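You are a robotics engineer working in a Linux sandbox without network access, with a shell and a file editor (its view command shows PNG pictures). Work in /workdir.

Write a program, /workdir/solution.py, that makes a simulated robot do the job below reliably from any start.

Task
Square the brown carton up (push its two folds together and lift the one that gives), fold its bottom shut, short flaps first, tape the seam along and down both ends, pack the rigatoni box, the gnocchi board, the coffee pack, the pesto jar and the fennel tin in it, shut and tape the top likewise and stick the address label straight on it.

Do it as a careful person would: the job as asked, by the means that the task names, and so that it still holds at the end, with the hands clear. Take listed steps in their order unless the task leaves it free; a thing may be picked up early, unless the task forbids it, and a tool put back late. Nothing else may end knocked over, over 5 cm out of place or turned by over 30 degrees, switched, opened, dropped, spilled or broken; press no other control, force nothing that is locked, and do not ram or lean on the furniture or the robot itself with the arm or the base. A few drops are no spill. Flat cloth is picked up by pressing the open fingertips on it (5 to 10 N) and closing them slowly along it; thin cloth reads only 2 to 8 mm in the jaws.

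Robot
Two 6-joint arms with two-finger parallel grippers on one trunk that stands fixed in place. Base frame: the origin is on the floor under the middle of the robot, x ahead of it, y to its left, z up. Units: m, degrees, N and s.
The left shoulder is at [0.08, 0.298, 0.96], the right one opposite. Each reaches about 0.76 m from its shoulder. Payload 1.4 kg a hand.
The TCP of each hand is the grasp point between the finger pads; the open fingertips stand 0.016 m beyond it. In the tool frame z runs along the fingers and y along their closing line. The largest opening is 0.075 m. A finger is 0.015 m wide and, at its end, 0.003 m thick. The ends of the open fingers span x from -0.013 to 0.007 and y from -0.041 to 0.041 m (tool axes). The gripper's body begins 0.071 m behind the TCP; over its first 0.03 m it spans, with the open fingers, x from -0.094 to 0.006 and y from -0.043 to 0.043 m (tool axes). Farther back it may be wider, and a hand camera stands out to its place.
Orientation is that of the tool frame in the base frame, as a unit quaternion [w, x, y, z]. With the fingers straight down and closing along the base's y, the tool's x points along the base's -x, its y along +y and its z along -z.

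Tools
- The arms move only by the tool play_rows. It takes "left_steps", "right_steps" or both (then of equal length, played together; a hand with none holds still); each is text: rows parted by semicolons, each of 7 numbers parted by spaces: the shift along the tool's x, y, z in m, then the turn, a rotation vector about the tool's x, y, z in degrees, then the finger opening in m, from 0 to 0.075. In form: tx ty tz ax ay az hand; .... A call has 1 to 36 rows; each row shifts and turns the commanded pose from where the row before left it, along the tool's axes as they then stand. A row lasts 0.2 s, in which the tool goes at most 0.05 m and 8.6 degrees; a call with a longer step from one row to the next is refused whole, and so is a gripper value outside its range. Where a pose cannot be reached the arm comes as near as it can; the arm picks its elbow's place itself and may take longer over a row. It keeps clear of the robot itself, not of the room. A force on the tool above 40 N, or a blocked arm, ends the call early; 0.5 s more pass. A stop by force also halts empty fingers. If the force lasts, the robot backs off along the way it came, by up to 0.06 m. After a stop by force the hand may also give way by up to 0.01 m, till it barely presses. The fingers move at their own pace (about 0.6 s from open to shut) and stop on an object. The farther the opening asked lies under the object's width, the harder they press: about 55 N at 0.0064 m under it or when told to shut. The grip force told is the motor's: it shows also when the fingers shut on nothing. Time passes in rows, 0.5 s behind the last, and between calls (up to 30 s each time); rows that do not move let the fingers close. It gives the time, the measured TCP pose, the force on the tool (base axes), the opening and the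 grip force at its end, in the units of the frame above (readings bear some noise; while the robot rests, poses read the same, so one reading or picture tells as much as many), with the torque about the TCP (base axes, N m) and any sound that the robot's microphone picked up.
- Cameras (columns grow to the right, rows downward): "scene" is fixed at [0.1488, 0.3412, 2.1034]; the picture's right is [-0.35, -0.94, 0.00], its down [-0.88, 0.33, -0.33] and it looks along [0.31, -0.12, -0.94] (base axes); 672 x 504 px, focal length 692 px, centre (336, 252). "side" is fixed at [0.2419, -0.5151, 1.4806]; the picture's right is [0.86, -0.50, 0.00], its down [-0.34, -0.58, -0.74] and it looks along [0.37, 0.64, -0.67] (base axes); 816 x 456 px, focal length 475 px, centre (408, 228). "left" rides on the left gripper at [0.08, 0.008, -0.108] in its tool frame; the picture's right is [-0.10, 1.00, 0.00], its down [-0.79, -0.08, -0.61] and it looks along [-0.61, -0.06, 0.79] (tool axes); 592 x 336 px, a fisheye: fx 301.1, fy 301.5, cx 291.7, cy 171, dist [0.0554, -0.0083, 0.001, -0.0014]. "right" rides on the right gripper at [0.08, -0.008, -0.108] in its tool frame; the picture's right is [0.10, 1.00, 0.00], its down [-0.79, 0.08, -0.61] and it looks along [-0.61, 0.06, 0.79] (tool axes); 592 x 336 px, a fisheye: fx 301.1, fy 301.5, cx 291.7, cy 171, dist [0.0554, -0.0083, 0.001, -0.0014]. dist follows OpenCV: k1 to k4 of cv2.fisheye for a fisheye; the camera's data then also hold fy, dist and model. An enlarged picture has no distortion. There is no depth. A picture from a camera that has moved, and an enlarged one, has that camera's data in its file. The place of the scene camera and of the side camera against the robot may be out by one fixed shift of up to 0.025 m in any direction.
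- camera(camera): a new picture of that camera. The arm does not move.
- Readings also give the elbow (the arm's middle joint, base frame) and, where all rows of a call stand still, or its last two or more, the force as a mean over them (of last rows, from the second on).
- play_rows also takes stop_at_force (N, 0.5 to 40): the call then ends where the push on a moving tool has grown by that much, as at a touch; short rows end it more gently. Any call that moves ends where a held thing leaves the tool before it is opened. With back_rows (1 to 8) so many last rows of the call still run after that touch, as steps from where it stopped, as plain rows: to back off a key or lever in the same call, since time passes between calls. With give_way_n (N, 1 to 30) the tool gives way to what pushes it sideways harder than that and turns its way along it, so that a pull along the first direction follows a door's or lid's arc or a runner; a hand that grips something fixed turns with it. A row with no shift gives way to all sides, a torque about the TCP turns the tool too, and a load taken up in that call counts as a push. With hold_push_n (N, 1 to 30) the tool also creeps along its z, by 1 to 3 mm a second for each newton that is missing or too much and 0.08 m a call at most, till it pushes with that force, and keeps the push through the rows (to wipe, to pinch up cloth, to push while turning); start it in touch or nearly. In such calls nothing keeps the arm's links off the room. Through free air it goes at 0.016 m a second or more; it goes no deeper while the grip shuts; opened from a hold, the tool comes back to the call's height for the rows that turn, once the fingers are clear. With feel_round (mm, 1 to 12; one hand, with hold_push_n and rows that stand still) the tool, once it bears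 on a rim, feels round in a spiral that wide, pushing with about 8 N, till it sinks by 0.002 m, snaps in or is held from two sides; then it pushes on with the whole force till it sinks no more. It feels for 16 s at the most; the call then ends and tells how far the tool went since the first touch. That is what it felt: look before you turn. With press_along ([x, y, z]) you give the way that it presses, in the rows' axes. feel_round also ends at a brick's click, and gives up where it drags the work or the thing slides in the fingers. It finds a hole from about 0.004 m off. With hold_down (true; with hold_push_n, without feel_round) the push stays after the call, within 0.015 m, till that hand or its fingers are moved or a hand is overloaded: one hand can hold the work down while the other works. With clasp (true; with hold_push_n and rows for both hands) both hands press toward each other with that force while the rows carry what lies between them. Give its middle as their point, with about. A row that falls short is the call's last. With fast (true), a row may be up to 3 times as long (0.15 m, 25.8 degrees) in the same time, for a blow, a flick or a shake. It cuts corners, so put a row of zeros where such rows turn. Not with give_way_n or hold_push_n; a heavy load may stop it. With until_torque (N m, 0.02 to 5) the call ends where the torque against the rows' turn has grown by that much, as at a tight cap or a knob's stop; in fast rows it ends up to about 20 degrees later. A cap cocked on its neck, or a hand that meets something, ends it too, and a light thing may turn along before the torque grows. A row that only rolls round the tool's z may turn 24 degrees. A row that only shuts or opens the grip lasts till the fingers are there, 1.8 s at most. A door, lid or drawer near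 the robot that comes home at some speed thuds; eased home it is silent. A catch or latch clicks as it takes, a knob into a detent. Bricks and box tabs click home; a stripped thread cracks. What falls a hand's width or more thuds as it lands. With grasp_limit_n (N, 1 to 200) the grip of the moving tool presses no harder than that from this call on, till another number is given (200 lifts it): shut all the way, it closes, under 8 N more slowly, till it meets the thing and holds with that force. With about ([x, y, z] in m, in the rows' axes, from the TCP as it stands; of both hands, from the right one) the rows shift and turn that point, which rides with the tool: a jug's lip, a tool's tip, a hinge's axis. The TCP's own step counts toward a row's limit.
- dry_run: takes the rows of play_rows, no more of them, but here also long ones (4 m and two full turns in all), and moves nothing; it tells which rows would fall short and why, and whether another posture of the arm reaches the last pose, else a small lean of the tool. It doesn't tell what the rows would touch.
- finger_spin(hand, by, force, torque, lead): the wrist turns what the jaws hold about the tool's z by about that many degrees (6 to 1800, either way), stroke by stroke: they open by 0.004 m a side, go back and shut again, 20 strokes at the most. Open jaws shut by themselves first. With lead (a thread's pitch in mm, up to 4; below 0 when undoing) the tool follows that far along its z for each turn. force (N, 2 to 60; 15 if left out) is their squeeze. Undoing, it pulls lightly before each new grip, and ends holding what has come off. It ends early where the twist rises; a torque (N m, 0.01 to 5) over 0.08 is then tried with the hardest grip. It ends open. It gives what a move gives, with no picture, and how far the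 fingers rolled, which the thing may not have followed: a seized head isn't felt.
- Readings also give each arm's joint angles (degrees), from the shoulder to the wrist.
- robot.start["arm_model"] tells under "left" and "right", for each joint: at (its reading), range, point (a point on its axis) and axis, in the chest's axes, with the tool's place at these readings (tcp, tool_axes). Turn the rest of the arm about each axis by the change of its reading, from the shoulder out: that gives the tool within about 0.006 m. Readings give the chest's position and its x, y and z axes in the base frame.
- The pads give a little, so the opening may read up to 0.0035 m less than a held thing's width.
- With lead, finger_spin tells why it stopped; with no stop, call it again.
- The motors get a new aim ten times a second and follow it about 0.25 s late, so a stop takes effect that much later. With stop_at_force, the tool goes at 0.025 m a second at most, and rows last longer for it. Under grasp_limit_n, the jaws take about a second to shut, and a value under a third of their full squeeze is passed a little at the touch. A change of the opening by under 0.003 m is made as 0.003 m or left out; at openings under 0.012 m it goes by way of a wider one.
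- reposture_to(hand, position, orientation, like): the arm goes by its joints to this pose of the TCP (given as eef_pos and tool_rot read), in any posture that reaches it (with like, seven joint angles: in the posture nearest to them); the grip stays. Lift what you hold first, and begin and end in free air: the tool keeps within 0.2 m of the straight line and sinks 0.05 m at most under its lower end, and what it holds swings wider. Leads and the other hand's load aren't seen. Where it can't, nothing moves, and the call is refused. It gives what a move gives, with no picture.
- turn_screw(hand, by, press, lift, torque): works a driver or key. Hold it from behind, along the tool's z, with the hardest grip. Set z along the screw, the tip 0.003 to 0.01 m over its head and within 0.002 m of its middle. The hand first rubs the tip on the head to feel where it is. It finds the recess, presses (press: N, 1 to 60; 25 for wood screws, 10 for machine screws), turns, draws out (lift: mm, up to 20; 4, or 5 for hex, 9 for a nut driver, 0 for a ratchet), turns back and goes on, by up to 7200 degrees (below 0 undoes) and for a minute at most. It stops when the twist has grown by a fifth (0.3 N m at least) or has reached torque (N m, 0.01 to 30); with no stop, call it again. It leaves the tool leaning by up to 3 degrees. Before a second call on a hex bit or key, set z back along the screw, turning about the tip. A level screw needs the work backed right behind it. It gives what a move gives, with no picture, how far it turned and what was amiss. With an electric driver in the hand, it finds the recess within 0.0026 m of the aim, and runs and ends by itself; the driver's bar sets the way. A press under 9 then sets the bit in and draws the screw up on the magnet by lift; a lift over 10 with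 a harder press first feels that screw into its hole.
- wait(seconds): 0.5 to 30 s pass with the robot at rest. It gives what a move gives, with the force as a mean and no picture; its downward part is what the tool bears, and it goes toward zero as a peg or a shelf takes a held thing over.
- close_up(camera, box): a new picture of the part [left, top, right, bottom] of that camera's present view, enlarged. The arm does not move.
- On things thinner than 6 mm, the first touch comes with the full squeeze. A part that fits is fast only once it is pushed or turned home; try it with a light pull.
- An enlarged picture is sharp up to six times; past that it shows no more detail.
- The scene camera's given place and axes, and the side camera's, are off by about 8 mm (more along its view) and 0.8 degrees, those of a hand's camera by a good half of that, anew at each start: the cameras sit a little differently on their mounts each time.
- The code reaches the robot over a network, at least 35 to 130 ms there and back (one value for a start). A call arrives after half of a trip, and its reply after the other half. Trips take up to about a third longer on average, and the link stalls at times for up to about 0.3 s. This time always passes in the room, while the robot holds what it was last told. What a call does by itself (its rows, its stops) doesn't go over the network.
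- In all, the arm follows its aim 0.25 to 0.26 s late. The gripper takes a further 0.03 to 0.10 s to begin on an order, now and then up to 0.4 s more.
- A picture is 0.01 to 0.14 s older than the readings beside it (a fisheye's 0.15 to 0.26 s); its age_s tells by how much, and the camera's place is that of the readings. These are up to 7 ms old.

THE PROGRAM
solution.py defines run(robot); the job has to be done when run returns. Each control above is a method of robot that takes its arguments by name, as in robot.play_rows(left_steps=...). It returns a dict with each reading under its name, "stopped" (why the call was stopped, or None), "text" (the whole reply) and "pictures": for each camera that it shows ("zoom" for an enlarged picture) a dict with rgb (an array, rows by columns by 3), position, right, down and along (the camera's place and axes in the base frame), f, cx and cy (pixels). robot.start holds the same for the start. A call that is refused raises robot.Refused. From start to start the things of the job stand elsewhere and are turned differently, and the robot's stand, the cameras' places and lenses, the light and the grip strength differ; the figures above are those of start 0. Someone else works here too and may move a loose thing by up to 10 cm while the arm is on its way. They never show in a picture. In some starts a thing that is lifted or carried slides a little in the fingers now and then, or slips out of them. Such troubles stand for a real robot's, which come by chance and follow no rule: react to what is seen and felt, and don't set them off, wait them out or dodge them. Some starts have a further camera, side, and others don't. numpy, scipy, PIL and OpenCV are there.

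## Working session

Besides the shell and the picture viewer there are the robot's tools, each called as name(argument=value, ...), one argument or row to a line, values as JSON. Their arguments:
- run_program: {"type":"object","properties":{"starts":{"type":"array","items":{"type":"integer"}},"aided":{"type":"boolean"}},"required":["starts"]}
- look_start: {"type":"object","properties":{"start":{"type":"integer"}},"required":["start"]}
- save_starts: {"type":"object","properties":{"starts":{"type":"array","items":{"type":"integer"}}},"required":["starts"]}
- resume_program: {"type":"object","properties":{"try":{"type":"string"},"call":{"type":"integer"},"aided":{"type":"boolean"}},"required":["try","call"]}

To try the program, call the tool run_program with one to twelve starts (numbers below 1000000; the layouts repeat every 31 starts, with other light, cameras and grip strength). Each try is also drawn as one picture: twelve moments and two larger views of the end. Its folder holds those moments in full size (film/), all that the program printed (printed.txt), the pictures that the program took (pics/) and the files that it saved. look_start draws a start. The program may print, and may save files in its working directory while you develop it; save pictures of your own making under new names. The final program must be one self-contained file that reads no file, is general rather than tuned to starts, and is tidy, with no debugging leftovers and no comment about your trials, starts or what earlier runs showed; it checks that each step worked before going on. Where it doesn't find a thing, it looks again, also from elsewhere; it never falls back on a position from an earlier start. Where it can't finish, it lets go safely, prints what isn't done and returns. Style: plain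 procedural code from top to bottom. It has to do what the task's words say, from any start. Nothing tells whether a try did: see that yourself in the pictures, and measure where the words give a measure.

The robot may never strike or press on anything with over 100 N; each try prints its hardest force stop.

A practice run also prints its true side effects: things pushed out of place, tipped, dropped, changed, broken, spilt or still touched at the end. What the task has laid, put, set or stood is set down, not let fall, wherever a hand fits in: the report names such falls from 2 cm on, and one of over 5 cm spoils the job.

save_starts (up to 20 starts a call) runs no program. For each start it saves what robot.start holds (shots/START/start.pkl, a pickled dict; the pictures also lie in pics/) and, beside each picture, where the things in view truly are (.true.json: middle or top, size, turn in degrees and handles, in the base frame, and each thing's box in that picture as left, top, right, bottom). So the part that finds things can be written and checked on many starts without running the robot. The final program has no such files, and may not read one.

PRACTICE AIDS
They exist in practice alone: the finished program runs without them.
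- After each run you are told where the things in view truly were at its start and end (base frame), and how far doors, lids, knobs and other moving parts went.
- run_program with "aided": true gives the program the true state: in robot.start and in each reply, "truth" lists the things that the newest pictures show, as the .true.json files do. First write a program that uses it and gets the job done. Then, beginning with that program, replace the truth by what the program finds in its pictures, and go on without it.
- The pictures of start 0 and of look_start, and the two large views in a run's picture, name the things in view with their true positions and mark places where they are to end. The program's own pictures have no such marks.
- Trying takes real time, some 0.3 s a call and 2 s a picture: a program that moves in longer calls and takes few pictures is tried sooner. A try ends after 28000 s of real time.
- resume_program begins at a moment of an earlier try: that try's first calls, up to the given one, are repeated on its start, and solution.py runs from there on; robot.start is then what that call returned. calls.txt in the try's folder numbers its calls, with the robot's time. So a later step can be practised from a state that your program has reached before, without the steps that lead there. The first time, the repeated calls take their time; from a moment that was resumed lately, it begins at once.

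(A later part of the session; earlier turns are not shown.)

```bash
cd /workdir && sed -n 420,803p job.py
```

```text
            return box
    raise Unfinished("the carton does not stand")


def turn_upright(box):
    """Turns the carton onto its taped bottom, a quarter turn at a time."""
    for _ in range(5):
        if is_lying(box):
            box = stand_up(box, packing_spot(), RIM_HOLD).box
        else:
            if strain(tipping(box, WALL_HOLD), loose_blocks()) > 4:
                box = bring_carton(box, tipping_spot())
            goal = lying_spot(SHUT, RIM_HOLD)
            tried(tip_over, box, Box(on(goal, 0, 0, -WALL), goal.F @ ry(180)), WALL_HOLD)
            box = locate(goal, standing(on(goal, 0, 0, -0.02), heading(goal.F), lower=SHUT), box).box
        if box.lower == SHUT and not is_lying(box):
            return bring_carton(box, packing_spot())
    raise Unfinished("the carton does not get onto its bottom")


def on_short_flap(box, hand, angle, newtons=0.0, off=0.0):
    """The open fingers on the outside of a short flap, pushing square to it."""
    s, radius = SIDE[hand], ramp(angle, [30, 75], [0.06, 0.05])
    along, up = HALF_LONG - radius * sin(angle) + (0.007 + off) * cos(angle), radius * cos(angle) + 0.003 * sin(angle) - 0.0035
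    return tip(on(box, 0, s * along, up), box.F @ tool(-90 * s, ramp(angle, [60, 120], [32, 20])), 0.06,
               newtons * box.F @ vec(0, -s * cos(angle), -sin(angle)))


def on_short_flaps(box, angle, newtons=0.0, off=0.0):
    return {h: on_short_flap(box, h, angle, newtons, off) for h in SIDE}


def astride(box, lean, gap, up, along=0.085, down=0.0):
    """Both hands astride the ends of the far long flap, with their inner fingertips over the short flaps."""
    L = box.F @ ry(-lean)
    return {h: tip(on(box, HALF_WIDE - 0.037 - 0.2 * max(up, 0), s * along, up) + (gap / 2 + 0.0015) * L @ X,
                   L @ tool(-90 * s, 60), gap, -down * Z) for h, s in SIDE.items()}


def on_long_flap(box, hand, angle, radius, along, off=0.0, push=ZERO):
    """The shut left fingers on the outside of the near flap, or the inner one of the open right fingers on the far flap.

    When that flap is flat, the outer finger stands behind the far wall."""
    s = SIDE[hand]
    across = HALF_WIDE - radius * sin(angle) + (0.006 + off) * cos(angle)
    point = on(box, -s * across, along, radius * cos(angle) + (0.004 + off) * sin(angle))
    if hand == "left":
        return tip(point, box.F @ ry(-15) @ tool(-90, 45), 0, box.F @ push)
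    R = box.F @ ry(-15) @ tool(90, 45, 42)
    return Way(point - R @ INNER_FINGER, R, 0.075, box.F @ push)


def inside_long_flaps(box, across, up, newtons=0.0):
    return {h: tip(on(box, -s * across, 0.02 * s, up), box.F @ ry(8 * s - 6) @ tool(-90 * s, 38), 0, -s * newtons * box.F @ X)
            for h, s in SIDE.items()}


def spread_long_flaps(box):
    """Bends the long flaps outward, so that the short ones can pass between them."""
    travel(inside_long_flaps(box, 0.055, 0.14))
    play(both([inside_long_flaps(box, 0.055, 0.066)]), step=0.02)
    play(both([inside_long_flaps(box, 0.078, 0.066), inside_long_flaps(box, 0.099, 0.064, 4)]), step=0.006, rest=5)
    peek('spread')
    play(both([inside_long_flaps(box, 0.06, up) for up in (0.066, 0.14)]), step=0.02)


def fold_short_flaps(box):
    """Bends both short flaps in at once, step by step as they give, and on past flat so that they lose their spring."""
    travel(on_short_flaps(box, 0, 0, 0.05))
    play(both([on_short_flaps(box, 0, 0, 0.015), on_short_flaps(box, 5, 3)]), step=0.015)
    for steps in range(14):
        left, right = ((contact(h) - box.c) @ box.F for h in SIDE)
        angle = np.degrees(np.arctan2(HALF_LONG + 0.006 - (left[1] - right[1]) / 2, (left[2] + right[2]) / 2 + 0.001))
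        push = np.mean([effort(h) @ unit(on_short_flap(box, h, angle, 1).push) for h in SIDE])
        if angle > 108 or steps > 3 and angle < 15:
            break
        play(both([on_short_flaps(box, min(angle + 14, 120), np.clip(push, 3, 14))]), step=0.008)
    if angle <= 108:
        raise Stopped("the short flaps do not go down")
    peek('bent')
    play(both([on_short_flaps(box, a, ramp(a, [60, 105], [0, 3])) for a in range(105, -1, -15)]), step=0.025)


def lean_far_flap(box):
    """Holds the short flaps down and bends the far flap over them, so that it keeps them down."""
    play(both([astride(box, 25, 0.075, 0.075, 0.18), astride(box, 15, 0.075, 0.05, 0.14)]))
    play(both([astride(box, 15, 0.075, 0.035, 0.105), astride(box, 15, 0.075, 0.018, 0.09, 3),
               astride(box, 15, 0.075, -0.006, down=9)]), step=0.01, rest=1)
    peek('in')
    play(both([astride(box, lean, gap, ramp(lean, [15, 72], [-0.006, 0.002]), down=9)
               for lean, gap in ((30, 0.07), (45, 0.06), (60, 0.045), (66, 0.033), (70, 0.022), (72, 0.0125))]),
         step=0.006, swing=4, rest=2)
    peek('lean')
    call("wait", seconds=8)
    play(both([astride(box, 70, 0.025, 0.002, down=7), astride(box, 64, 0.045, 0.001, down=5),
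               astride(box, 55, 0.075, 0.0, down=3), astride(box, 50, 0.075, 0.014)]), step=0.006, swing=4, rest=1)
    peek('open')
    play(both([astride(box, 50, 0.075, 0.018, 0.14), astride(box, 45, 0.075, 0.06, 0.2)]), step=0.02)
    peek('out')


def flap_way(box, hand, angle, newtons=0.0, off=0.0):
    push = newtons * vec(SIDE[hand] * cos(angle), 0, -sin(angle))
    along = ramp(angle, [30, 90], [-0.015, 0.015]) if hand == "left" else -0.005
    return on_long_flap(box, hand, angle, ramp(angle, [30, 80], [0.068, 0.052]), along, off, push)


def press_long_flap(box, hand, backing):
    """Bends a long flap flat, always pushing square to it, while the other hand holds the carton at its waypoint."""
    s, other = SIDE[hand], OTHER[hand]
    for _ in range(14):
        held = box._replace(c=on(box, ((contact(other) - contact(other, backing)) @ box.F)[0], 0, 0))
        across, _, up = (contact(hand) - held.c) @ box.F
        angle = np.degrees(np.arctan2(HALF_WIDE + s * across + 0.004, up - 0.004))
        normal = box.F @ vec(s * cos(angle + 5), 0, -sin(angle + 5))
        push = np.clip(effort(hand) @ normal, 3, 14) * normal
        if angle > 83:
            break
        play({hand: [flap_way(held, hand, min(angle + 14, 90))._replace(push=push)],
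              other: [backing._replace(push=backing.push - 0.8 * push * vec(1, 1, 0))]}, step=0.008)
    play({hand: [flap_way(box, hand, 90, 18)], other: [backing]}, step=0.01, rest=1)


def fold_long_flaps(box):
    """Presses the far flap flat while the left hand backs the carton, then the near flap."""
    S.point["right"] = INNER_FINGER
    play({"left": [on_long_flap(box, "left", 0, 0.06, 0.17, 0.03)] + [on_long_flap(box, "left", 0, 0.012, 0, off) for off in (0.025, 0.001)],
          "right": [on_long_flap(box, "right", 30, 0.08, -0.15, 0.035)] + [flap_way(box, "right", 30, 0, off) for off in (0.03, 0.005)]})
    press_long_flap(box, "right", S.cmd["left"])
    peek('far')
    backing = on_long_flap(box, "right", 90, 0.062, -0.005, 0, vec(0, 0, -18))
    play({"left": [on_long_flap(box, "left", 0, 0.012, 0, 0.015), flap_way(box, "left", 0, 0, 0.015), flap_way(box, "left", 0)],
          "right": [S.cmd["right"], backing]})
    press_long_flap(box, "left", backing)
    peek('near')
    call("wait", seconds=8)
    play(both([{h: flap_way(box, h, *at) for h in SIDE} for at in ((88, 8), (72, 4), (55, 0), (45, 0, 0.015))]
              + [{h: on_long_flap(box, h, 45, 0.08, 0.17 * s, 0.04) for h, s in SIDE.items()}]), step=0.02)
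    S.point["right"] = TIP
    peek('free')


def folding(box):
    return [astride(box, 15, 0.075, 0.035, 0.105), astride(box, 72, 0.0125, 0.002), {h: flap_way(box, h, 90) for h in SIDE},
            {"left": on_long_flap(box, "left", 0, 0.012, 0), "right": flap_way(box, "right", 30)}, on_short_flaps(box, 120)]


def fold_flaps(box):
    """Folds the upper flaps in, the short ones first. The long ones spring back part of the way."""
    spot, far = free_spot(standing((0.42, -0.04 - 0.02 * bool(S.packed)), 0, lower=box.lower), folding, (0, -10, 10)), 0
    for tries in range(4):
        box = bring_carton(box, spot._replace(upper=box.upper))
        if far <= 18 and (tries or S.packed):
            _, box, (_, *leans) = locate(box._replace(upper=(5, 5, 5, 5)))
            if tries or max(leans[:2]) > 2.5:
                tried(spread_long_flaps, box)
                box = locate(box).box
        if far > 18 or tried(fold_short_flaps, box) and tried(lean_far_flap, box):
            tried(fold_long_flaps, box)
        _, box, (_, near, far, *_) = locate(*(box._replace(upper=upper) for upper in (SPRUNG, (5, 40, 88, 88), (5, 5, 25, 25))))
        if min(near, far) > 35:
            return box._replace(upper=SPRUNG)
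    raise Unfinished("the flaps do not stay folded")


GUN_GRASP, GUN_PIVOT = tool(180, -20), HANDLE + vec(0.14, 0.015, 0.003)
END, TOP = HALF_LONG + ROLLER, ROLLER + 0.0016


def at_handle(gun, yaw, hand_yaw, up=0.0, grip=None, pivot=HUB, shift=ZERO):
    """The right hand at the handle of the gun, as it lies when turned to that yaw about the pivot."""
    pivot_place = vec(*gun.p[:2], TABLE + 0.029 + up) + rz(gun.yaw) @ (pivot - HUB)
    return Way(pivot_place + rz(yaw) @ (HANDLE - pivot + shift), rz(hand_yaw) @ GUN_GRASP, grip)


def yaw_in_reach(gun, pivot=HUB):
    """The nearest yaw of the gun at which the wrist can take its handle."""
    for yaw in gun.yaw + np.arange(60):
        if solve_arm("right", *at_handle(gun, yaw, yaw, pivot=pivot)[:2])[0][5] - S.errors["right"][5] < 113:
            break
    return yaw


def fetch_gun():
    """Swings the handle round to where the wrist can take it, grips it and lifts the gun."""
    gun = find_gun(True)
    if np.linalg.norm(gun.p - S.gun.p) > 0.03 and not S.gun_taken:
        S.gun_home = gun
    S.gun, yaw, held = gun, gun.yaw, yaw_in_reach(gun)
    travel({"right": at_handle(gun, yaw, held - 3, 0.14, 0.07)}, rest=1)
    seen = hub_of(find_handle(snap("right"), gun.p))
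    log('handle %.2f' % seen.score, ((seen.p - gun.p) @ rz(yaw) * 1000)[:2].round(0), wrap(seen.yaw - yaw), held - yaw)
    if seen.score < 0.9 or np.linalg.norm(seen.p - gun.p) > 0.014:
        doubt(gun.p, "tape gun")
    S.gun_taken = True
    creep = 0.00065 * np.clip(held - yaw - 17, -17, 17) * X
    play({"right": [at_handle(gun, yaw, held - 3, up, shift=creep) for up in (0.05, 0)]}, rest=1)
    play({"right": [at_handle(gun, turned, held, 0, grip, shift=creep)
                    for turned, grip in (((yaw + held) / 2, 0.05), (held, 0.035), (held, 0))]}, step=0.008, rest=4, grasp_limit_n=200)
    if not 0.018 < width("right") < 0.027:
        raise Stopped("the gun's handle is not in the jaws")
    S.point["right"] = S.roller = -GUN_GRASP.T @ HANDLE
    S.sources["right"] = S.cmd["right"]
    S.load["right"] = (4.8, S.point["right"] + GUN_GRASP.T @ GUN_MASS)
    play({"right": [at_handle(gun, held, held, 0.05, shift=creep)]}, step=0.012)
    play({"right": [at_handle(gun, held, held, 0.24)]})


def lay_gun_down():
    """Sets the gun down at its own place and pushes its handle back round with the loose jaws."""
    def way(yaw, up=0.0, grip=None, aside=0.0):
        return at_handle(S.gun_home, yaw, held, up, grip, GUN_PIVOT, aside * Y)

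    yaw, held = S.gun_home.yaw, yaw_in_reach(S.gun_home, GUN_PIVOT)
    slack = ramp(held - yaw, [0, 8], [0, 0.018])
    play({"right": swing_path("right", way(held, 0.24)) + [way(held, 0.04)]}, step=0.02, swing=5)
    play({"right": [way(held)]}, step=0.008, rest=1)
    unload("right")
    S.gun = S.gun_home
    play({"right": [way(held, 0, 0.03), way((yaw + held) / 2, 0, 0.04), way(yaw, 0, 0.05, slack), way(yaw, 0, 0.07)]}, step=0.008, rest=1)
    play({"right": [way(yaw, 0.05), way(yaw, 0.22)]})


def return_gun():
    """Puts the gun back till it is seen to lie where it lay."""
    for tries in range(4):
        if "right" in S.sources:
            tried(lay_gun_down)
        go_to_rest()
        S.gun = find_gun(False)
        log('back', ((S.gun.p - S.gun_home.p) * 1000)[:2].round(0), wrap(S.gun.yaw - S.gun_home.yaw))
        if np.linalg.norm(S.gun.p - S.gun_home.p) < 0.035 and abs(wrap(S.gun.yaw - S.gun_home.yaw)) < 22:
            S.gun_taken = False
            return
        if tries < 3:
            tried(fetch_gun)
    print("Not done: the tape gun does not lie as it lay.")


def gun_way(box, along, up, slope, forward=0.0, down=0.0):
    """The roller's middle over the seam, with the handle raised by slope from the way that the tape is laid."""
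    nose = box.F @ vec(0, -cos(slope), -sin(slope))
    axle = -box.F @ X
    R = np.column_stack([nose, np.cross(axle, nose), axle]) @ GUN_GRASP
    return Way(on(box, 0, along, up) - R @ S.roller, R, None, box.F @ vec(0, forward, -down))


def across_seam(box, up, grip, newtons=0.0, backing=0.0):
    return tip(on(box, 0, 0.085, up), box.F @ tool(-90, 40), grip, box.F @ vec(0, -backing, -newtons))


def beside_seam(box, up, newtons=0.0, forward=0.0):
    return tip(on(box, 0.064, 0, up), tool(-95, 65), 0, box.F @ vec(0, forward, -newtons))


def roller_along(box):
    return ((contact("right") - box.c) @ box.F)[1]


def hold_flaps(box):
    travel({"left": across_seam(box, 0.1, 0.07)})
    play({"left": [across_seam(box, 0.06, 0.07)]})
    play({"left": [across_seam(box, 0.04, 0.07), across_seam(box, 0.02, 0.06, 10), across_seam(box, 0.003, 0.045, 20)]}, step=0.01, rest=2)


def taping(box):
    return [{"left": across_seam(box, 0.003, 0.045)}, {"left": beside_seam(box, 0.004)}] + [
        {"right": gun_way(box, *at)} for at in ((-0.155, 0.02, 95), (-0.155, -0.062, 103), (0.14, 0.012, 42), (0.14, -0.055, 42))]


def roll_up(box):
    """Rolls the tape up the right wall and over its rim, and notes how high the roller truly is. Gives how far the carton slid."""
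    play({"right": swing_path("right", gun_way(box, -END - 0.02, TOP + 0.03, 90))}, step=0.03, swing=6)
    play({"right": [gun_way(box, -END - 0.02, -0.062, 103)]}, step=0.015)
    peek('ready')
    holding_down, backing = S.cmd["left"], across_seam(box, 0.003, 0.045, 20, 5)
    play({"right": [gun_way(box, -END, -0.062, 103, push) for push in (0, 9)], "left": [holding_down, backing]}, step=0.008, rest=1)
    S.into = box.F @ Y
    guide("right", [gun_way(box, roller_along(box), up, 103, 9) for up in (-0.053, -0.032, -0.014)], step=0.008)
    peek('wall')
    slid = np.clip(roller_along(box) + END - 0.008, -0.01, 0.02)
    log('edge %.0f' % (1000 * (roller_along(box) + END)))
    climb = ((-0.004, 101, 5), (0.004, 99, 3), (0.012, 98, 2), (0.024, 96, 1))
    play({"right": [gun_way(box, slid + 0.004 - END, *at) for at in climb]}, step=0.006)
    log('up', ((contact("right") - on(box, 0, slid - END, 0)) @ box.F * 1000).round(0))
    along = slid + 0.028 - END
    guide("right", [gun_way(box, along, 0.024, 96)], step=0.008)
    log('on', ((contact("right") - on(box, 0, slid - END, 0)) @ box.F * 1000).round(0))
    play({"right": [gun_way(box, along, TOP, 98, 1, 7)], "left": [holding_down]}, step=0.008)
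    guide("right", [gun_way(box, along + by, TOP, 98, 0, 8) for by in (0.008, 0.03)], step=0.012, rest=1)
    sunk = np.clip(on(box, 0, 0, TOP)[2] - contact("right")[2], -0.014, 0.014)
    log('sunk %.0f' % (1000 * sunk))
    S.point["right"] = S.roller = S.roller - sunk * GUN_GRASP.T @ X
    return slid


def roll_down(box):
    """Takes the roller over the left rim and rolls the tape down that wall."""
    play({"right": [gun_way(box, 0.11, TOP + 0.001, 42, 1)]}, step=0.006)
    for off in (0.008, 0.016, 0.024):
        play({"right": [gun_way(box, END + off, TOP - 0.002, 42, 1), gun_way(box, END + off, -0.016, 42, 0, 1)]}, step=0.006, rest=1)
        log('over', ((contact("right") - on(box, 0, END, 0)) @ box.F * 1000).round(0))
        if contact("right")[2] < box.c[2] - 0.004:
            break
    peek('over')
    play({"left": [beside_seam(box, 0.004, 22, 3)],
          "right": [gun_way(box, END - 0.006, -0.018, 42, 0, 1), gun_way(box, END, -0.02, 42, -6, 1)]}, step=0.007, rest=1)
    log('far wall', ((contact("right") - on(box, 0, END, 0)) @ box.F * 1000).round(0))
    S.into = -box.F @ Y
    guide("right", [gun_way(box, roller_along(box), up, 42, -6) for up in (-0.028, -0.042, -0.054)], step=0.008)
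    peek('down')


def lay_tape(box):
    """Rolls the tape up the right wall, along the seam and down the left wall, and cuts it."""
    hold_flaps(box)
    box = box._replace(c=on(box, 0, roll_up(box), 0))
    guide("right", [gun_way(box, along, TOP, 98, 0, 8) for along in (-0.03, 0.015)], step=0.012)
    peek('half')
    play({"left": [across_seam(box, 0.003, 0.045), across_seam(box, 0.04, 0.045), drawn_back(across_seam(box, 0.05, 0), 0.06),
                   beside_seam(box, 0.08)._replace(p=beside_seam(box, 0.08).p + 0.18 * Y)]}, step=0.025)
    guide("right", [gun_way(box, along, TOP, slope, 0, 8) for along, slope in
                    ((0.04, 85), (0.065, 70), (0.088, 55), (0.108, 43))], step=0.012, swing=5)
    peek('top')
    play({"left": [beside_seam(box, 0.04), beside_seam(box, 0.012)]})
    play({"left": [beside_seam(box, 0.004), beside_seam(box, 0.004, 22)]}, step=0.01)
    roll_down(box)
    cut_tape(box)


def cut_tape(box):
    """Tips the gun till its blade is heard to go through the tape, and takes both hands off the carton."""
    S.snapped, wall = False, roller_along(box)
    for off, up, slope, push in ((0.002, -0.056, 52, 4), (0.004, -0.058, 58, 2), (0.008, -0.06, 64, 0), (0.014, -0.062, 70, 0),
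                                 (0.035, -0.07, 70, 0), (0.06, -0.075, 70, 0)):
        play({"right": [gun_way(box, wall + off, up, slope, -push)]}, step=0.006, swing=4, rest=1)
        if S.snapped:
            break
    else:
        raise Stopped("the tape is not cut")
    log('cut', slope, '%.0f' % (1000 * (wall - END)))
    play({"right": [gun_way(box, wall + max(off, 0.04), up + 0.01, 42), gun_way(box, wall + 0.05, 0.05, 50)]}, step=0.015)
    play({"left": [beside_seam(box, 0.004), beside_seam(box, 0.05), raised(drawn_back(beside_seam(box, 0.05), 0.15), 0.05)]})
    play({"right": [gun_way(box, 0.05, 0.1, 70)]})


def is_taped(box):
    """Whether tape is seen all along the seam and well down both ends."""
    watch(box)
    scene, *hands = carton_pictures(box)
    top = tape_marks(scene, box, [(along, CARD) for along in np.linspace(-0.11, 0.11, 12)])
    ends = [tape_marks(pic, box, [(s * (HALF_LONG + 0.002), -down) for down in (0.012, 0.02, 0.028, 0.036)])
            for pic, s in zip(hands, SIDE.values())]
    log('marks', *[(100 * m).round().astype(int) for m in (np.sort(top)[:3], *ends)])
    return np.sort(top)[1] > 0.04 and np.min(ends) > 0.05


def tape_seam(box, next_spot):
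    """Tapes the upper seam, puts the gun back, brings the carton to where it is needed next and looks at the tape."""
    strips = 0
    for _ in range(6):
        box = bring_carton(box, free_spot(standing((0.42, -0.12), 50, box.upper, box.lower), lambda at: taping(at) + holding(at), (0, 4)))
        mark('turn%d' % bool(S.packed))
        if tried(fetch_gun):
            tried(lay_tape, box)
        if S.gun_taken:
            return_gun()
        box = locate(box._replace(upper=SHUT), box._replace(upper=SPRUNG)).box
        if box.upper == SHUT:
            box, strips = bring_carton(box, next_spot()), strips + 1
            if is_taped(box):
                return box
            if strips == 2:
                print("Not sure: the tape holds, but it is not seen all along the seam and down both ends.")
                return box
    raise Unfinished("the tape does not hold the flaps")


def tape_bottom(box):
    return tape_seam(box, tipping_spot)


def tape_top(box):
    return tape_seam(box, labelling_spot)
```

```bash
cd /workdir && cat pack.py
```

```text
Grasp = namedtuple("Grasp", "tilt offset twist lean", defaults=(0.0, 0.0, 0.0))
WHOLE_TABLE = (0.48, 0.12), (0.29, 0.43)


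def is_long(name):
    return len(GOODS[name].size) > 1


def grasp_height(name, grasp):
    """How high above the foot of one of the goods the TCP goes."""
    return max(0.6 * S.shapes[name].height, 0.016 * cos(grasp.tilt) + 0.0075 * abs(sin(grasp.tilt)) + 0.04 * abs(sin(grasp.lean)))


def round_good(name, at, grasp, back=0.0):
    """The open hand round one of the goods, or drawn back from there. The fingers are tilted toward its yaw."""
    R = rz(at.yaw + grasp.twist) @ rx(grasp.lean) @ ry(-grasp.tilt) @ DOWN
    return Way(vec(*at.p[:2], TABLE + grasp_height(name, grasp)) + grasp.offset * rz(at.yaw) @ X - back * R @ Z, R, 0.075)


def packing_grasp(name):
    return Grasp(0, 0.02) if is_long(name) else Grasp(35)


def fetching_grasps(name):
    """Grasps for the left hand, each with a cost for how awkward it is."""
    length, low = GOODS[name].size[0], GOODS[name].height < 0.02
    tilts = (-30, -15, 0, 15, 30, 40, 44 if low else 50)
    if not is_long(name):
        return [(0.1 * abs(tilt - 20), Grasp(tilt)) for tilt in tilts] + [(6, Grasp(50, -0.01))]
    return [(0.1 * abs(tilt - 10) + 10 * abs(part) + 0.2 * abs(twist) + 0.25 * abs(lean), Grasp(tilt, part * length, twist, lean))
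            for tilt in tilts for part in (0, -0.2, 0.2, -0.36) for twist in (0, 10, -10, 20, -20)
            for lean in ((0, 8, -8) if low else (0, 10, -10, 20, -20))]


def hindrance(hand, name, at, grasp):
    blocks = [*S.around, *room_blocks()[2:], *loose_blocks(name)]
    return strain([{hand: round_good(name, at, grasp, back)} for back in (0, 0.07)], blocks)


def best_grasp(hand, name, at, grasps):
    """Gives what hinders the best grasp, the thing with the yaw along which it is taken, and that grasp."""
    outward = bearing(at.p - vec(0.06, 0.3 * SIDE[hand], 0))
    if len(S.shapes[name].size) == 1:
        yaws = outward + np.arange(-120, 121, 20)
    else:
        yaws = at.yaw + np.arange(0, 360, 180 if is_long(name) else 90)
    at, grasp = cheapest([(cost + 0.02 * abs(wrap(yaw - outward)), (at._replace(yaw=yaw), grasp)) for yaw in yaws for cost, grasp in grasps],
                         lambda choice: 2 * hindrance(hand, name, *choice))[1]
    return hindrance(hand, name, at, grasp), at, grasp


def handover_spot(box, name, at, grasp):
    """A free place beside the carton where the left hand can set the thing down and the right hand can take it, after its cost."""
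    def extra(spot):
        cost = 3000 * max(0, 0.01 + GOODS[name].size[0] / 2 - gaps(spot.p, S.around + loose_blocks(name)))
        cost += hindrance("left", name, spot, grasp._replace(twist=0, lean=0)) if cost < 60 else 0
        return cost + sum(best_grasp("right", name, spot._replace(p=spot.p + slip), [(0, packing_grasp(name))])[0] if cost < 60 else 500
                          for slip in (vec(0.008, 0.008, 0), vec(0, -0.008, 0)))

    spots = [Find(vec(x, box.c[1] + HALF_LONG + y, at.p[2]), yaw, 0) for x in np.arange(max(0.3, S.edge + 0.055), 0.49, 0.02)
             for y in np.arange(0.07, 0.2, 0.02) for yaw in range(-160, 121, 20)]
    return cheapest([(20 * np.linalg.norm(spot.p - vec(0.38, 0.05, at.p[2])) + 30 * max(0, S.edge + 0.11 - spot.p[0])
                      + 0.02 * abs(spot.yaw + 20), spot) for spot in spots], extra)


def in_slot(box, name, far, level, up=0.0, grip=None):
    """The right hand with one of the goods in the carton: long ones on the right, round ones on the left, in two rows."""
    grasp, lean = packing_grasp(name), 20 * far
    height = CARD + level + grasp_height(name, grasp) * cos(lean) + 0.026 * sin(lean)
    return Way(on(box, 0.037 if far else -0.021, -0.006 if is_long(name) else 0.066, height - WALL + up),
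               box.F @ ry(-lean) @ tool(90, grasp.tilt), grip)


def packing(box):
    return [{"right": in_slot(box, name, far, 0, up)} for name in ("coffee pack", "pesto jar") for far in (0, 1) for up in (0, 0.22)]


def packing_spot():
    return free_spot(standing((0.43, -0.17), 0, lower=SHUT), lambda at: packing(at) + holding(at))


def next_slot(name):
    """Whether it goes into the far row, and on what level. The board shares a row with one of the other long things."""
    before = [other for other in S.packed if is_long(other) == is_long(name)]
    if len(before) == 2 or before == ["gnocchi board"]:
        return len(before) == 1, 0 if before[0] == "gnocchi board" and len(before) == 2 else GOODS[before[-1]].height
    return not before, 0


def last_seen(name):
    return [at.p for other, at in S.goods.items() if other == name]


def note_good(name, found, shape):
    S.goods[name], S.shapes[name] = found, shape
    log(versus(name, found, 1), 'toppled' * (shape is not GOODS[name])) if versus(name, found, 1) else None
    widen_bounds()


def spot_good(pic, name):
    """Notes where the picture shows one of the goods on the table, by its colour and outline."""
    for near, half in [(p, 0.12) for p in last_seen(name)] + [WHOLE_TABLE]:
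        found = find_good(pic, GOODS[name], near, half, allowed=lambda P: on_table(P) & (gaps(P, S.around) > 0.01))
        if found.score > 1.3:
            note_good(name, found, GOODS[name])
            return True
    return False


def spot_outline(pic, name, handled):
    """Like spot_good, for one whose colour is lost in glare. One that was handled may also have toppled or rolled far."""
    def apart(P):
        return on_table(P) & (gaps(P, S.around + loose_blocks(name)) > 0.02) & (P[..., 0] > S.edge + 0.015)

    shapes = [GOODS[name], GOODS[name]._replace(colour=unlike_table)] + ([TOPPLED[name]] if handled and name in TOPPLED else [])
    searches = [(p, half, enough) for p in last_seen(name) for half, enough in ((0.015, 0.8), (0.12, 1.05))]
    for near, half, enough in searches + [(*WHOLE_TABLE, 1.1)] * bool(handled):
        finds = [find_good(pic, shape, near, half, allowed=apart) for shape in shapes]
        best = np.argmax([found.score for found in finds])
        if finds[best].score > enough:
            note_good(name, finds[best], TOPPLED[name] if best == 2 else GOODS[name])
            return True
    return False


def lies_inside(box, name):
    pic = snap("scene", box.c, 0.2)
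    return max(find_good(pic, S.shapes[name], box.c, (0.07, 0.1), TABLE + level).score for level in (CARD, 0.04)) > 1.1


def search_table(name, handled):
    """Looks for one of the goods with the left hand's camera, and with the scene camera past the arm's new place."""
    for target in last_seen(name) + [vec(x, y, TABLE) for x, y in ((0.42, 0.28), (0.55, 0.12))]:
        pics = look_at("left", target, 0.36, (-60, -30, 0), S.around), snap("scene")
        if any(spot_good(pic, name) for pic in pics) or any(spot_outline(pic, name, handled) for pic in pics):
            return True
    return False


def find_goods(box, errands):
    """Gives the goods that are seen on the table, and notes those that have slipped into the carton."""
    go_to_rest()
    pic, names = snap("scene"), [name for name in GOODS if name not in S.packed]
    seen = [name for name in names if spot_good(pic, name)]
    for name in names:
        if name in seen:
            continue
        if name == S.carried and lies_inside(box, name):
            S.packed.append(name)
            del S.goods[name]
        elif spot_outline(pic, name, errands[name]) or search_table(name, errands[name]):
            seen.append(name)
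    go_to_rest()
    return seen


def take_good(hand, name, at, grasp):
    """Goes to one of the goods, makes sure that it still lies there, and grips it."""
    over = round_good(name, at, grasp, 0.07)
    travel({hand: raised(over, max(0.03, (1.0 if hand == "right" else 0.92) - over.p[2]))})
    play({hand: [over]}, rest=1)
    seen = find_good(snap(hand), S.shapes[name], at.p, 0.03)
    along, across, _ = (seen.p - at.p) @ rz(at.yaw)
    log(hand[0], name[:3], '%.1f/%.0f/%.0f' % (seen.score, 1000 * along, 1000 * across))
    if seen.score < 0.55 or abs(across) > 0.018 or abs(along) > 0.026:
        doubt(at.p, name)
    else:
        at = at._replace(p=at.p + np.clip(across, -0.01, 0.01) * rz(at.yaw) @ Y)
    play({hand: [round_good(name, at, grasp, back) for back in (0.05, 0)]}, step=0.012, rest=1)
    if pose(hand)[0][2] > S.cmd[hand].p[2] + 0.01:
        raise Stopped("the fingers did not get round the " + name)
    play({hand: [S.cmd[hand]._replace(grip=0)]}, rest=1, grasp_limit_n=18)
    if width(hand) < 0.03:
        raise Stopped("the %s is not in the jaws" % name)
    S.load[hand], S.sources[hand] = (1.0, ZERO), S.cmd[hand]


def let_go(hand, opening):
    unload(hand)
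    play({hand: [S.cmd[hand]._replace(grip=opening)]}, rest=2, grasp_limit_n=200)


def hand_over(box, name, at, grasp):
    """The left hand brings one of the goods to where the right hand can take it."""
    level, spot = grasp._replace(twist=0, lean=0), handover_spot(box, name, at, grasp)[1]
    take_good("left", name, at, grasp)
    start, end = S.cmd["left"], round_good(name, spot, level)._replace(grip=0)
    play({"left": [raised(start, 0.03)]}, step=0.015)
    blocks, path = loose_blocks(name), swing_path("left", raised(end, 0.03))
    if blocks and any(leeway("left", way, blocks) < 0.01 or gaps(way.p * vec(1, 1, 0) + TABLE * Z, blocks) < 0.11 for way in path[:-1]):
        path = [raised(way, 0.05) for way in [S.cmd["left"], *path]]
    play({"left": path + [raised(end, 0.015)]}, step=0.025, swing=6)
    play({"left": [raised(end, -0.003)]}, step=0.008, rest=1)
    S.goods[name] = spot
    let_go("left", 0.075)
    play({"left": [drawn_back(S.cmd["left"], 0.05), raised(drawn_back(S.cmd["left"], 0.06), 0.12)]})


def hooking(name, at, pulled=0.0, up=0.0):
    """The shut left fingers, leaning over the far edge of one of the goods."""
    outward = bearing(at.p - vec(0.06, 0.3, 0))
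    across = rz(at.yaw) @ Y * np.sign(cos(at.yaw + 90 - outward))
    along = -rz(at.yaw) @ X * np.sign(cos(at.yaw - outward))
    edge = at.p + 0.026 * across + 0.015 * along if is_long(name) else at.p + 0.026 * rz(outward) @ X
    return tip(edge + (0.014 - pulled) * rz(outward) @ X + (up - 0.003) * Z, tool(outward, 50), 0)


def draw_nearer(name):
    at = S.goods[name]
    travel({"left": hooking(name, at, 0.05, 0.12)})
    play({"left": [hooking(name, at, 0, 0.03)]})
    play({"left": [hooking(name, at), hooking(name, at, 0.08)]}, step=0.01)
    peek('hooked', c=at.p, half=0.2)
    play({"left": [hooking(name, at, 0.07, 0.02), hooking(name, at, 0.1, 0.15)]})
    S.goods[name] = at._replace(p=at.p - 0.06 * unit((at.p - vec(0.06, 0.3, 0)) * vec(1, 1, 0)))


def stow(box, name, at, grasp):
    """The right hand takes one of the goods and sets it down in the carton."""
    take_good("right", name, at, grasp)
    S.carried, (far, level) = name, next_slot(name)
    start, high = S.cmd["right"], box.c[2] + FLAP + 0.055
    end = in_slot(box, name, far, level)
    play({"right": [raised(start, 0.02)]}, step=0.012)
    play({"right": [raised(start, high - start.p[2])]})
    play({"right": swing_path("right", raised(end, high - end.p[2]))}, step=0.025, swing=6, rest=1)
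    play({"right": [raised(end, 0.03)]}, step=0.018)
    play({"right": [raised(end, -0.002)]}, step=0.008, rest=1)
    log('in', ((pose("right")[0] - end.p) * 1000).round(0))
    if pose("right")[0][2] > end.p[2] + 0.02:
        raise Stopped("the %s did not get down into the carton" % name)
    S.packed.append(name)
    del S.goods[name]
    let_go("right", min(0.075, width("right") + 0.014))
    play({"right": [raised(end, 0.05), raised(end, high - end.p[2])]}, step=0.02)


def pack_goods(box):
    """Packs the goods, the nearest first. Each move begins with a new look."""
    errands, S.carried = dict.fromkeys(GOODS, 0), None
    while len(S.packed) < len(GOODS):
        seen = [name for name in find_goods(box, errands) if errands[name] < 8]
        if len(S.packed) == len(GOODS):
            break
        need(seen, "not packed: " + ", ".join(name for name in GOODS if name not in S.packed))
        again = fit_carton([snap("scene", middle_of(box), 0.25)], box)
        if again.support < 0.4 or np.linalg.norm(again.box.c - box.c) > 0.007 or abs(heading(again.box.F) - heading(box.F)) > 2.5:
            box = locate(box).box
            box = bring_carton(box, packing_spot())
            go_to_rest()
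        board_waits = not any(map(is_long, S.packed)) and not errands["gnocchi board"]
        seen.sort(key=lambda name: np.linalg.norm(S.goods[name].p - vec(0.06, 0.3, 0)) + 0.3 * (name == "gnocchi board" and board_waits))
        plans = {name: best_grasp("right", name, S.goods[name], [(0, packing_grasp(name))]) for name in seen}
        name = next((name for name in seen if plans[name][0] < 3 + 4 * errands[name] and not (name == "gnocchi board" and board_waits)), None)
        if name:
            tried(stow, box, name, *plans[name][1:])
        else:
            plans = {name: best_grasp("left", name, S.goods[name], fetching_grasps(name)) for name in seen}
            cost, name = cheapest([(max(3, plans[name][0]), name) for name in seen],
                                  lambda name: max(0, handover_spot(box, name, *plans[name][1:])[0] - 8))
            log('plan', name[:3], '%.0f %.0f' % (plans[name][0], cost)) if cost > 3 else None
            if plans[name][0] > 6 and errands[name] < 3 and strain([{"left": hooking(name, S.goods[name])}]) < 25:
                tried(draw_nearer, name)
            else:
                tried(hand_over, box, name, *plans[name][1:])
        errands[name] += 1
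    return locate(box).box


def at_label(at, dip, back=0.0, up=0.0, grip=0.03):
    """The right hand, lying flat, with the near end of the label between its fingertips."""
    return tip(at.p - (0.045 + back) * rz(at.yaw) @ X + up * Z, tool(at.yaw, 90 - dip, 90), grip)


def label_place(box):
    return Find(on(box, 0.041, 0, CARD), heading(box.F) + 90, 0)


def on_label(box, along, up=0.0, newtons=0.0, across=0.0, grip=0.0):
    return tip(on(box, 0.041 + across, along, CARD + 0.004 + up), box.F @ tool(0, 42), grip, -newtons * Z)


def fetching_label():
    dip = next((dip for dip in range(5, 40, 5) if to_spare("right", at_label(S.label, dip, 0.03)) > 2), 40)
    return [at_label(S.label, dip + 20, 0.07, 0.1), at_label(S.label, dip + 5, 0.04), at_label(S.label, dip),
            at_label(S.label, dip + 5, 0.03, 0.012, None), at_label(S.label, dip + 15, 0.08, 0.1, None)]


def labelling(box):
    return [{"right": at_label(label_place(box), 18, 0, 0.009, 0)}, {"right": at_label(label_place(box), 22, 0.04, 0.02, 0)},
            {"left": on_label(box, 0.04)}, {"left": on_label(box, -0.05)}, *holding(box)]


def in_the_way(box):
    """How many millimetres of room the shut carton takes from the hand that fetches the label."""
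    shut = [block(box.c, heading(box.F), 2 * HALF_WIDE, 2 * HALF_LONG, box.c[2])]
    return 1000 * max(0, 0.025 - min(leeway("right", way, shut) for way in fetching_label()))


def labelling_spot():
    return free_spot(standing((0.46, -0.04), -15, SHUT, SHUT), labelling, (0, -10, 10), in_the_way if S.label else lambda box: 0)


def look_for_label():
    """Finds the label on its feeder with the scene camera or, failing that, with the right hand's."""
    go_to_rest()
    rough = find_label(snap("scene"), (0.65, -0.3), (0.22, 0.22), LABEL_LEVEL)
    found = find_label(snap("scene", rough.p, 0.15), rough.p, 0.02, LABEL_LEVEL)
    near = S.label.p if S.label else vec(S.edge + 0.45, -0.27, LABEL_LEVEL)
    for shift in (0, 0.1, -0.1):
        log('label', versus('address label', found))
        if found.score > 1.3:
            break
        found = find_label(look_at("right", near + shift * Y, 0.27, (-30, 0, 30), S.around), near + shift * Y, 0.12, LABEL_LEVEL)
    need(found.score > 1.3, "the label was not found")
    return found


def take_label():
    high, before, there, off, away = fetching_label()
    travel({"right": high})
    play({"right": [before]}, step=0.02, rest=1)
    seen = find_label(snap("scene", S.label.p, 0.15), S.label.p, 0.03, LABEL_LEVEL)
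    log('still %.2f %.0f' % (seen.score, 1000 * np.linalg.norm(seen.p - S.label.p)))
    if seen.score < 0.9 or np.linalg.norm(seen.p - S.label.p) > 0.008:
        doubt(S.label.p, "label")
    play({"right": [there]}, step=0.008, rest=1)
    play({"right": [there._replace(grip=0)]}, rest=3, grasp_limit_n=200)
    log('label w', width("right"))
    peek('pinch', c=S.label.p, half=0.2)
    if width("right") > 0.002:
        play({"right": [there, before]}, step=0.012)
        raise Stopped("the jaws have caught the label's feeder")
    play({"right": [off, away]}, step=0.01, rest=1)
    left = find_label(snap("scene", S.label.p, 0.15), S.label.p, 0.01, LABEL_LEVEL)
    log('left %.2f' % left.score)
    peek('taken', c=S.label.p, half=0.25)
    if left.score > 1.2:
        raise Stopped("the label is still on its feeder")


def dab(box, along, across=0.0, grip=0.0):
    """Waypoints that lift the left fingers off the label and press them on it at another place."""
    here = S.cmd["left"]
    return [here._replace(push=ZERO), raised(here, 0.012)] + [on_label(box, along, up, push, across, grip) for up, push in ((0.012, 0), (0, 0), (0, 10))]


def stick_label(box):
    """Lays the label's far end on the flap, lowers the rest, and presses it on with the left hand."""
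    at = label_place(box)
    play({"right": swing_path("right", at_label(at, 18, -0.02, 0.11, None)), "left": swing_path("left", on_label(box, 0.12, 0.1))}, step=0.02, swing=5, rest=2)
    peek('label0', c=at.p, half=0.2)
    play({"right": [at_label(at, 18, 0.102 * (cos(slope) - 1), 0.102 * sin(slope), None) for slope in (42, 32, 22, 12, 5)]}, step=0.008, rest=1)
    peek('label1', c=at.p, half=0.2)
    play({"left": [on_label(box, 0.035, 0.03)]})
    for along in (0.035, 0.005):
        play({"left": dab(box, along)}, step=0.008, rest=1)
    peek('label2', c=at.p, half=0.2)
    play({"right": [at_label(at, 18, 0, 0.011, 0.008), at_label(at, 20, 0.03, 0.012, 0.008)]}, step=0.006, rest=1)
    peek('label3', c=at.p, half=0.2)
    play({"right": [at_label(at, 35, 0.1, 0.08, 0.008)]})
    for place in ((-0.025, 0, 0), (-0.048, 0, 0), (0, 0.024, 0.075), (0, -0.024, 0.075)):
        play({"left": dab(box, *place)}, step=0.012, rest=1)
    play({"left": [on_label(box, 0, up, 0, -0.024, 0.075) for up in (0, 0.12)]}, step=0.02)


def put_label_on(box):
    for _ in range(4):
        S.label = look_for_label()
        box = bring_carton(locate(box).box, labelling_spot())
        mark('label')
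        if tried(take_label):
            tried(stick_label, box)
            break
    at = label_place(locate(box).box)
    inspect(box, 'end')
    go_to_rest()
    found = find_label(snap("scene", at.p, 0.15), at.p, 0.05, at.p[2])
    log('stuck %.2f' % found.score, ((found.p - at.p) @ box.F * 1000).round(0), '%.1f' % wrap(found.yaw - at.yaw))
    need(found.score > 1.2 and abs(wrap(2 * (found.yaw - at.yaw))) < 20, "the label is not seen straight on the carton")


def run(robot):
    begin(robot)
    steps = [("squaring the carton up", square_up), ("standing it bottom up", stand_on_flaps), ("folding the bottom", fold_flaps),
             ("taping the bottom", tape_bottom), ("turning it over", turn_upright), ("packing", pack_goods),
             ("folding the top", fold_flaps), ("taping the top", tape_top), ("sticking the label on", put_label_on)]
    try:
        box = study_carton()
        survey(box)
        while steps:
            S.box = box
            mark('s%d' % (9 - len(steps)))
            box = steps[0][1](box)
            del steps[0]
    except (Unfinished, Stopped, ValueError, robot.Refused) as why:
        print("Not done (%s): %s." % (why, ", ".join(name for name, _ in steps)))
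        log(*[f.name for f in traceback.extract_tb(why.__traceback__)][1:5])
        with suppress(robot.Refused):
            back_off()
    with suppress(Stopped, robot.Refused):
        go_to_rest()
```

```bash
cd /workdir && cat l2.sh t2.sh && ./l2.sh 062_50 '' END 1500 | head -30; ./t2.sh 062_50 56 84 230; ls runs/062_start50 | head -50
```

```text
#!/bin/bash
# l2.sh run_start from to [width]
sed -n "/$2/,/$3/p" /workdir/runs/${1/_/_start}/log.txt | grep -av '^[0-9]*:[a-z][a-z0-9]*$\|^PRINT.*stopped in\|^EASED' | sed 's/  */ /g; s/\. / /g; s/\.\]/]/g; s/\[ /[/g; s/ [0-9]*s>/>/; s/; the commanded.*//; s/(the readings.*//; s/stopped in //; s/ hand)/)/; s/the force on the tool passed its limit at/F/; s/Stopped: //; s/is not where it was seen/moved/; s/\(\.[0-9][0-9]\)[0-9]*/\1/g' | cut -c1-110 | paste -sd'|' | cut -c1-${4:-1500}
#!/bin/bash
# t2.sh run_start from to : compact trace
awk -v a=$2 -v b=$3 '/^[0-9]+ /{n=$1; if(n>=a&&n<=b) printf "\n%d",n; next} n>=a&&n<=b{printf " %s",$0}' /workdir/runs/${1/_/_start}/trace.txt | sed 's/  */ /g; s/\. / /g; s/\.\]/]/g; s/\[ /[/g; s/ \]/]/g; s/ w [^q]*q \[[^]]*\]//g; s/ rot \[[^]]*\]//g; s/ cmd//g; s/ err/ e/g; s/\b0\././g; s/-0\b/0/g; s/!! None//' | grep -v '^[0-9]*$' | cut -c1-${4:-200}

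56 l [.356 .082 .864] e [0 -1 -2] ff [0 0 0] F [-2 2 -2] r [.368 -.346 .864] e [0 1 -2] ff [0 0 0] F [0 0 -3]
57 l [.292 .078 .916] e [1 1 -1] ff [0 0 0] F [1 -2 1] r [.292 -.342 .916] e [-1 0 0] ff [0 0 0] F [0 0 -1]
61 l [.355 .087 .841] e [-1 2 0] ff [0 0 0] F [-4 2 0] r [.369 -.355 .844] e [-1 1 0] ff [0 0 0] F [-4 2 1]
62 l [.355 .087 .745] e [1 2 0] ff [0 0 0] F [0 0 2] r [.369 -.355 .748] e [-1 1 1] ff [0 0 0] F [0 0 1]
63 l [.355 .085 .741] e [0 8 -5] ff [0 0 -8] F [-3 2 2] r [.369 -.353 .744] e [0 -3 -1] ff [0 0 -8] F [-2 0 10]
64 l [.355 .083 .741] e [6 -60 28] ff [1 -28 -10] F [-1 1 0] r [.369 -.347 .758] e [-7 69 34] ff [-1 28 -1] F [4 -3 -2]
65 l [.355 .083 .741] e [2 -17 6] ff [0 -6 -1] F [3 -2 -1] r [.366 -.219 .91] e [-6 14 3] ff [0 7 -4] F [0 -1 -2]
66 l [.354 .091 .751] e [-1 -1 -1] ff [0 0 0] F [3 -2 -2] r [.369 -.349 .802] e [-1 4 -1] ff [0 0 0] F [-3 2 1]
67 l [.354 .091 .881] e [-1 -1 -2] ff [0 0 0] F [0 -1 -2] r [.369 -.349 .932] e [0 2 0] ff [0 0 0] F [1 1 -2]
68 l [.292 .086 .942] e [-1 0 -1] ff [0 0 0] F [3 -2 0] r [.292 -.334 .942] e [-1 1 0] ff [0 0 0] F [2 -1 1]
72 l [.355 .107 .841] e [-1 2 -1] ff [0 0 0] F [-5 1 0] r [.367 -.334 .844] e [0 2 -1] ff [0 0 0] F [-5 2 0]
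73 l [.355 .107 .745] e [-1 1 -1] ff [0 0 0] F [0 0 2] r [.367 -.334 .748] e [0 2 1] ff [0 0 0] F [0 0 2]
74 l [.355 .105 .741] e [-2 7 -6] ff [0 0 -8] F [-4 2 4] r [.367 -.332 .744] e [1 -3 -1] ff [0 0 -8] F [-1 -1 11]
75 l [.355 .103 .741] e [4 -61 27] ff [1 -28 -10] F [-2 2 -1] r [.367 -.325 .758] e [-6 64 32] ff [-1 28 -1] F [1 -2 -4]
76 l [.355 .103 .741] e [2 -17 6] ff [0 -6 -1] F [1 -1 0] r [.364 -.198 .91] e [-4 13 4] ff [0 7 -4] F [-2 -1 -2]
77 l [.355 .111 .751] e [0 -1 -1] ff [0 0 0] F [4 -2 -3] r [.367 -.327 .802] e [1 3 0] ff [0 0 0] F [2 0 1]
78 l [.355 .111 .881] e [-1 0 -5] ff [0 0 0] F [-1 0 -2] r [.367 -.327 .932] e [0 2 -3] ff [0 0 0] F [0 1 -2]
79 l [.291 .107 .942] e [-2 1 -1] ff [0 0 0] F [3 -1 2] r [.291 -.313 .942] e [-1 0 -1] ff [0 0 0] F [3 -1 1]
83 l [.445 .173 .864] e [-3 1 -2] ff [0 0 0] F [-5 3 0] r [.466 -.264 .864] e [-1 2 -2] ff [0 0 0] F [-6 -1 -1]
84 l [.445 .173 .749] e [-1 0 0] ff [0 0 0] F [-1 0 3] r [.466 -.264 .749] e [0 2 0] ff [0 0 0] F [0 0 3]
calls.txt
film
film.png
loc_060.pkl
loc_071.pkl
loc_082.pkl
loc_092.pkl
loc_103.pkl
loc_113.pkl
loc_124.pkl
loc_134.pkl
log.txt
mark_s0.pkl
p054_slid.pkl
p054_slid.png
p086_slid.pkl
p086_slid.png
p107_slid.pkl
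p107_slid.png
p128_slid.pkl
p128_slid.png
pics
printed.txt
solution.py
states.pkl
trace.txtsed: -e expression #1, char 0: no previous regular expression
```

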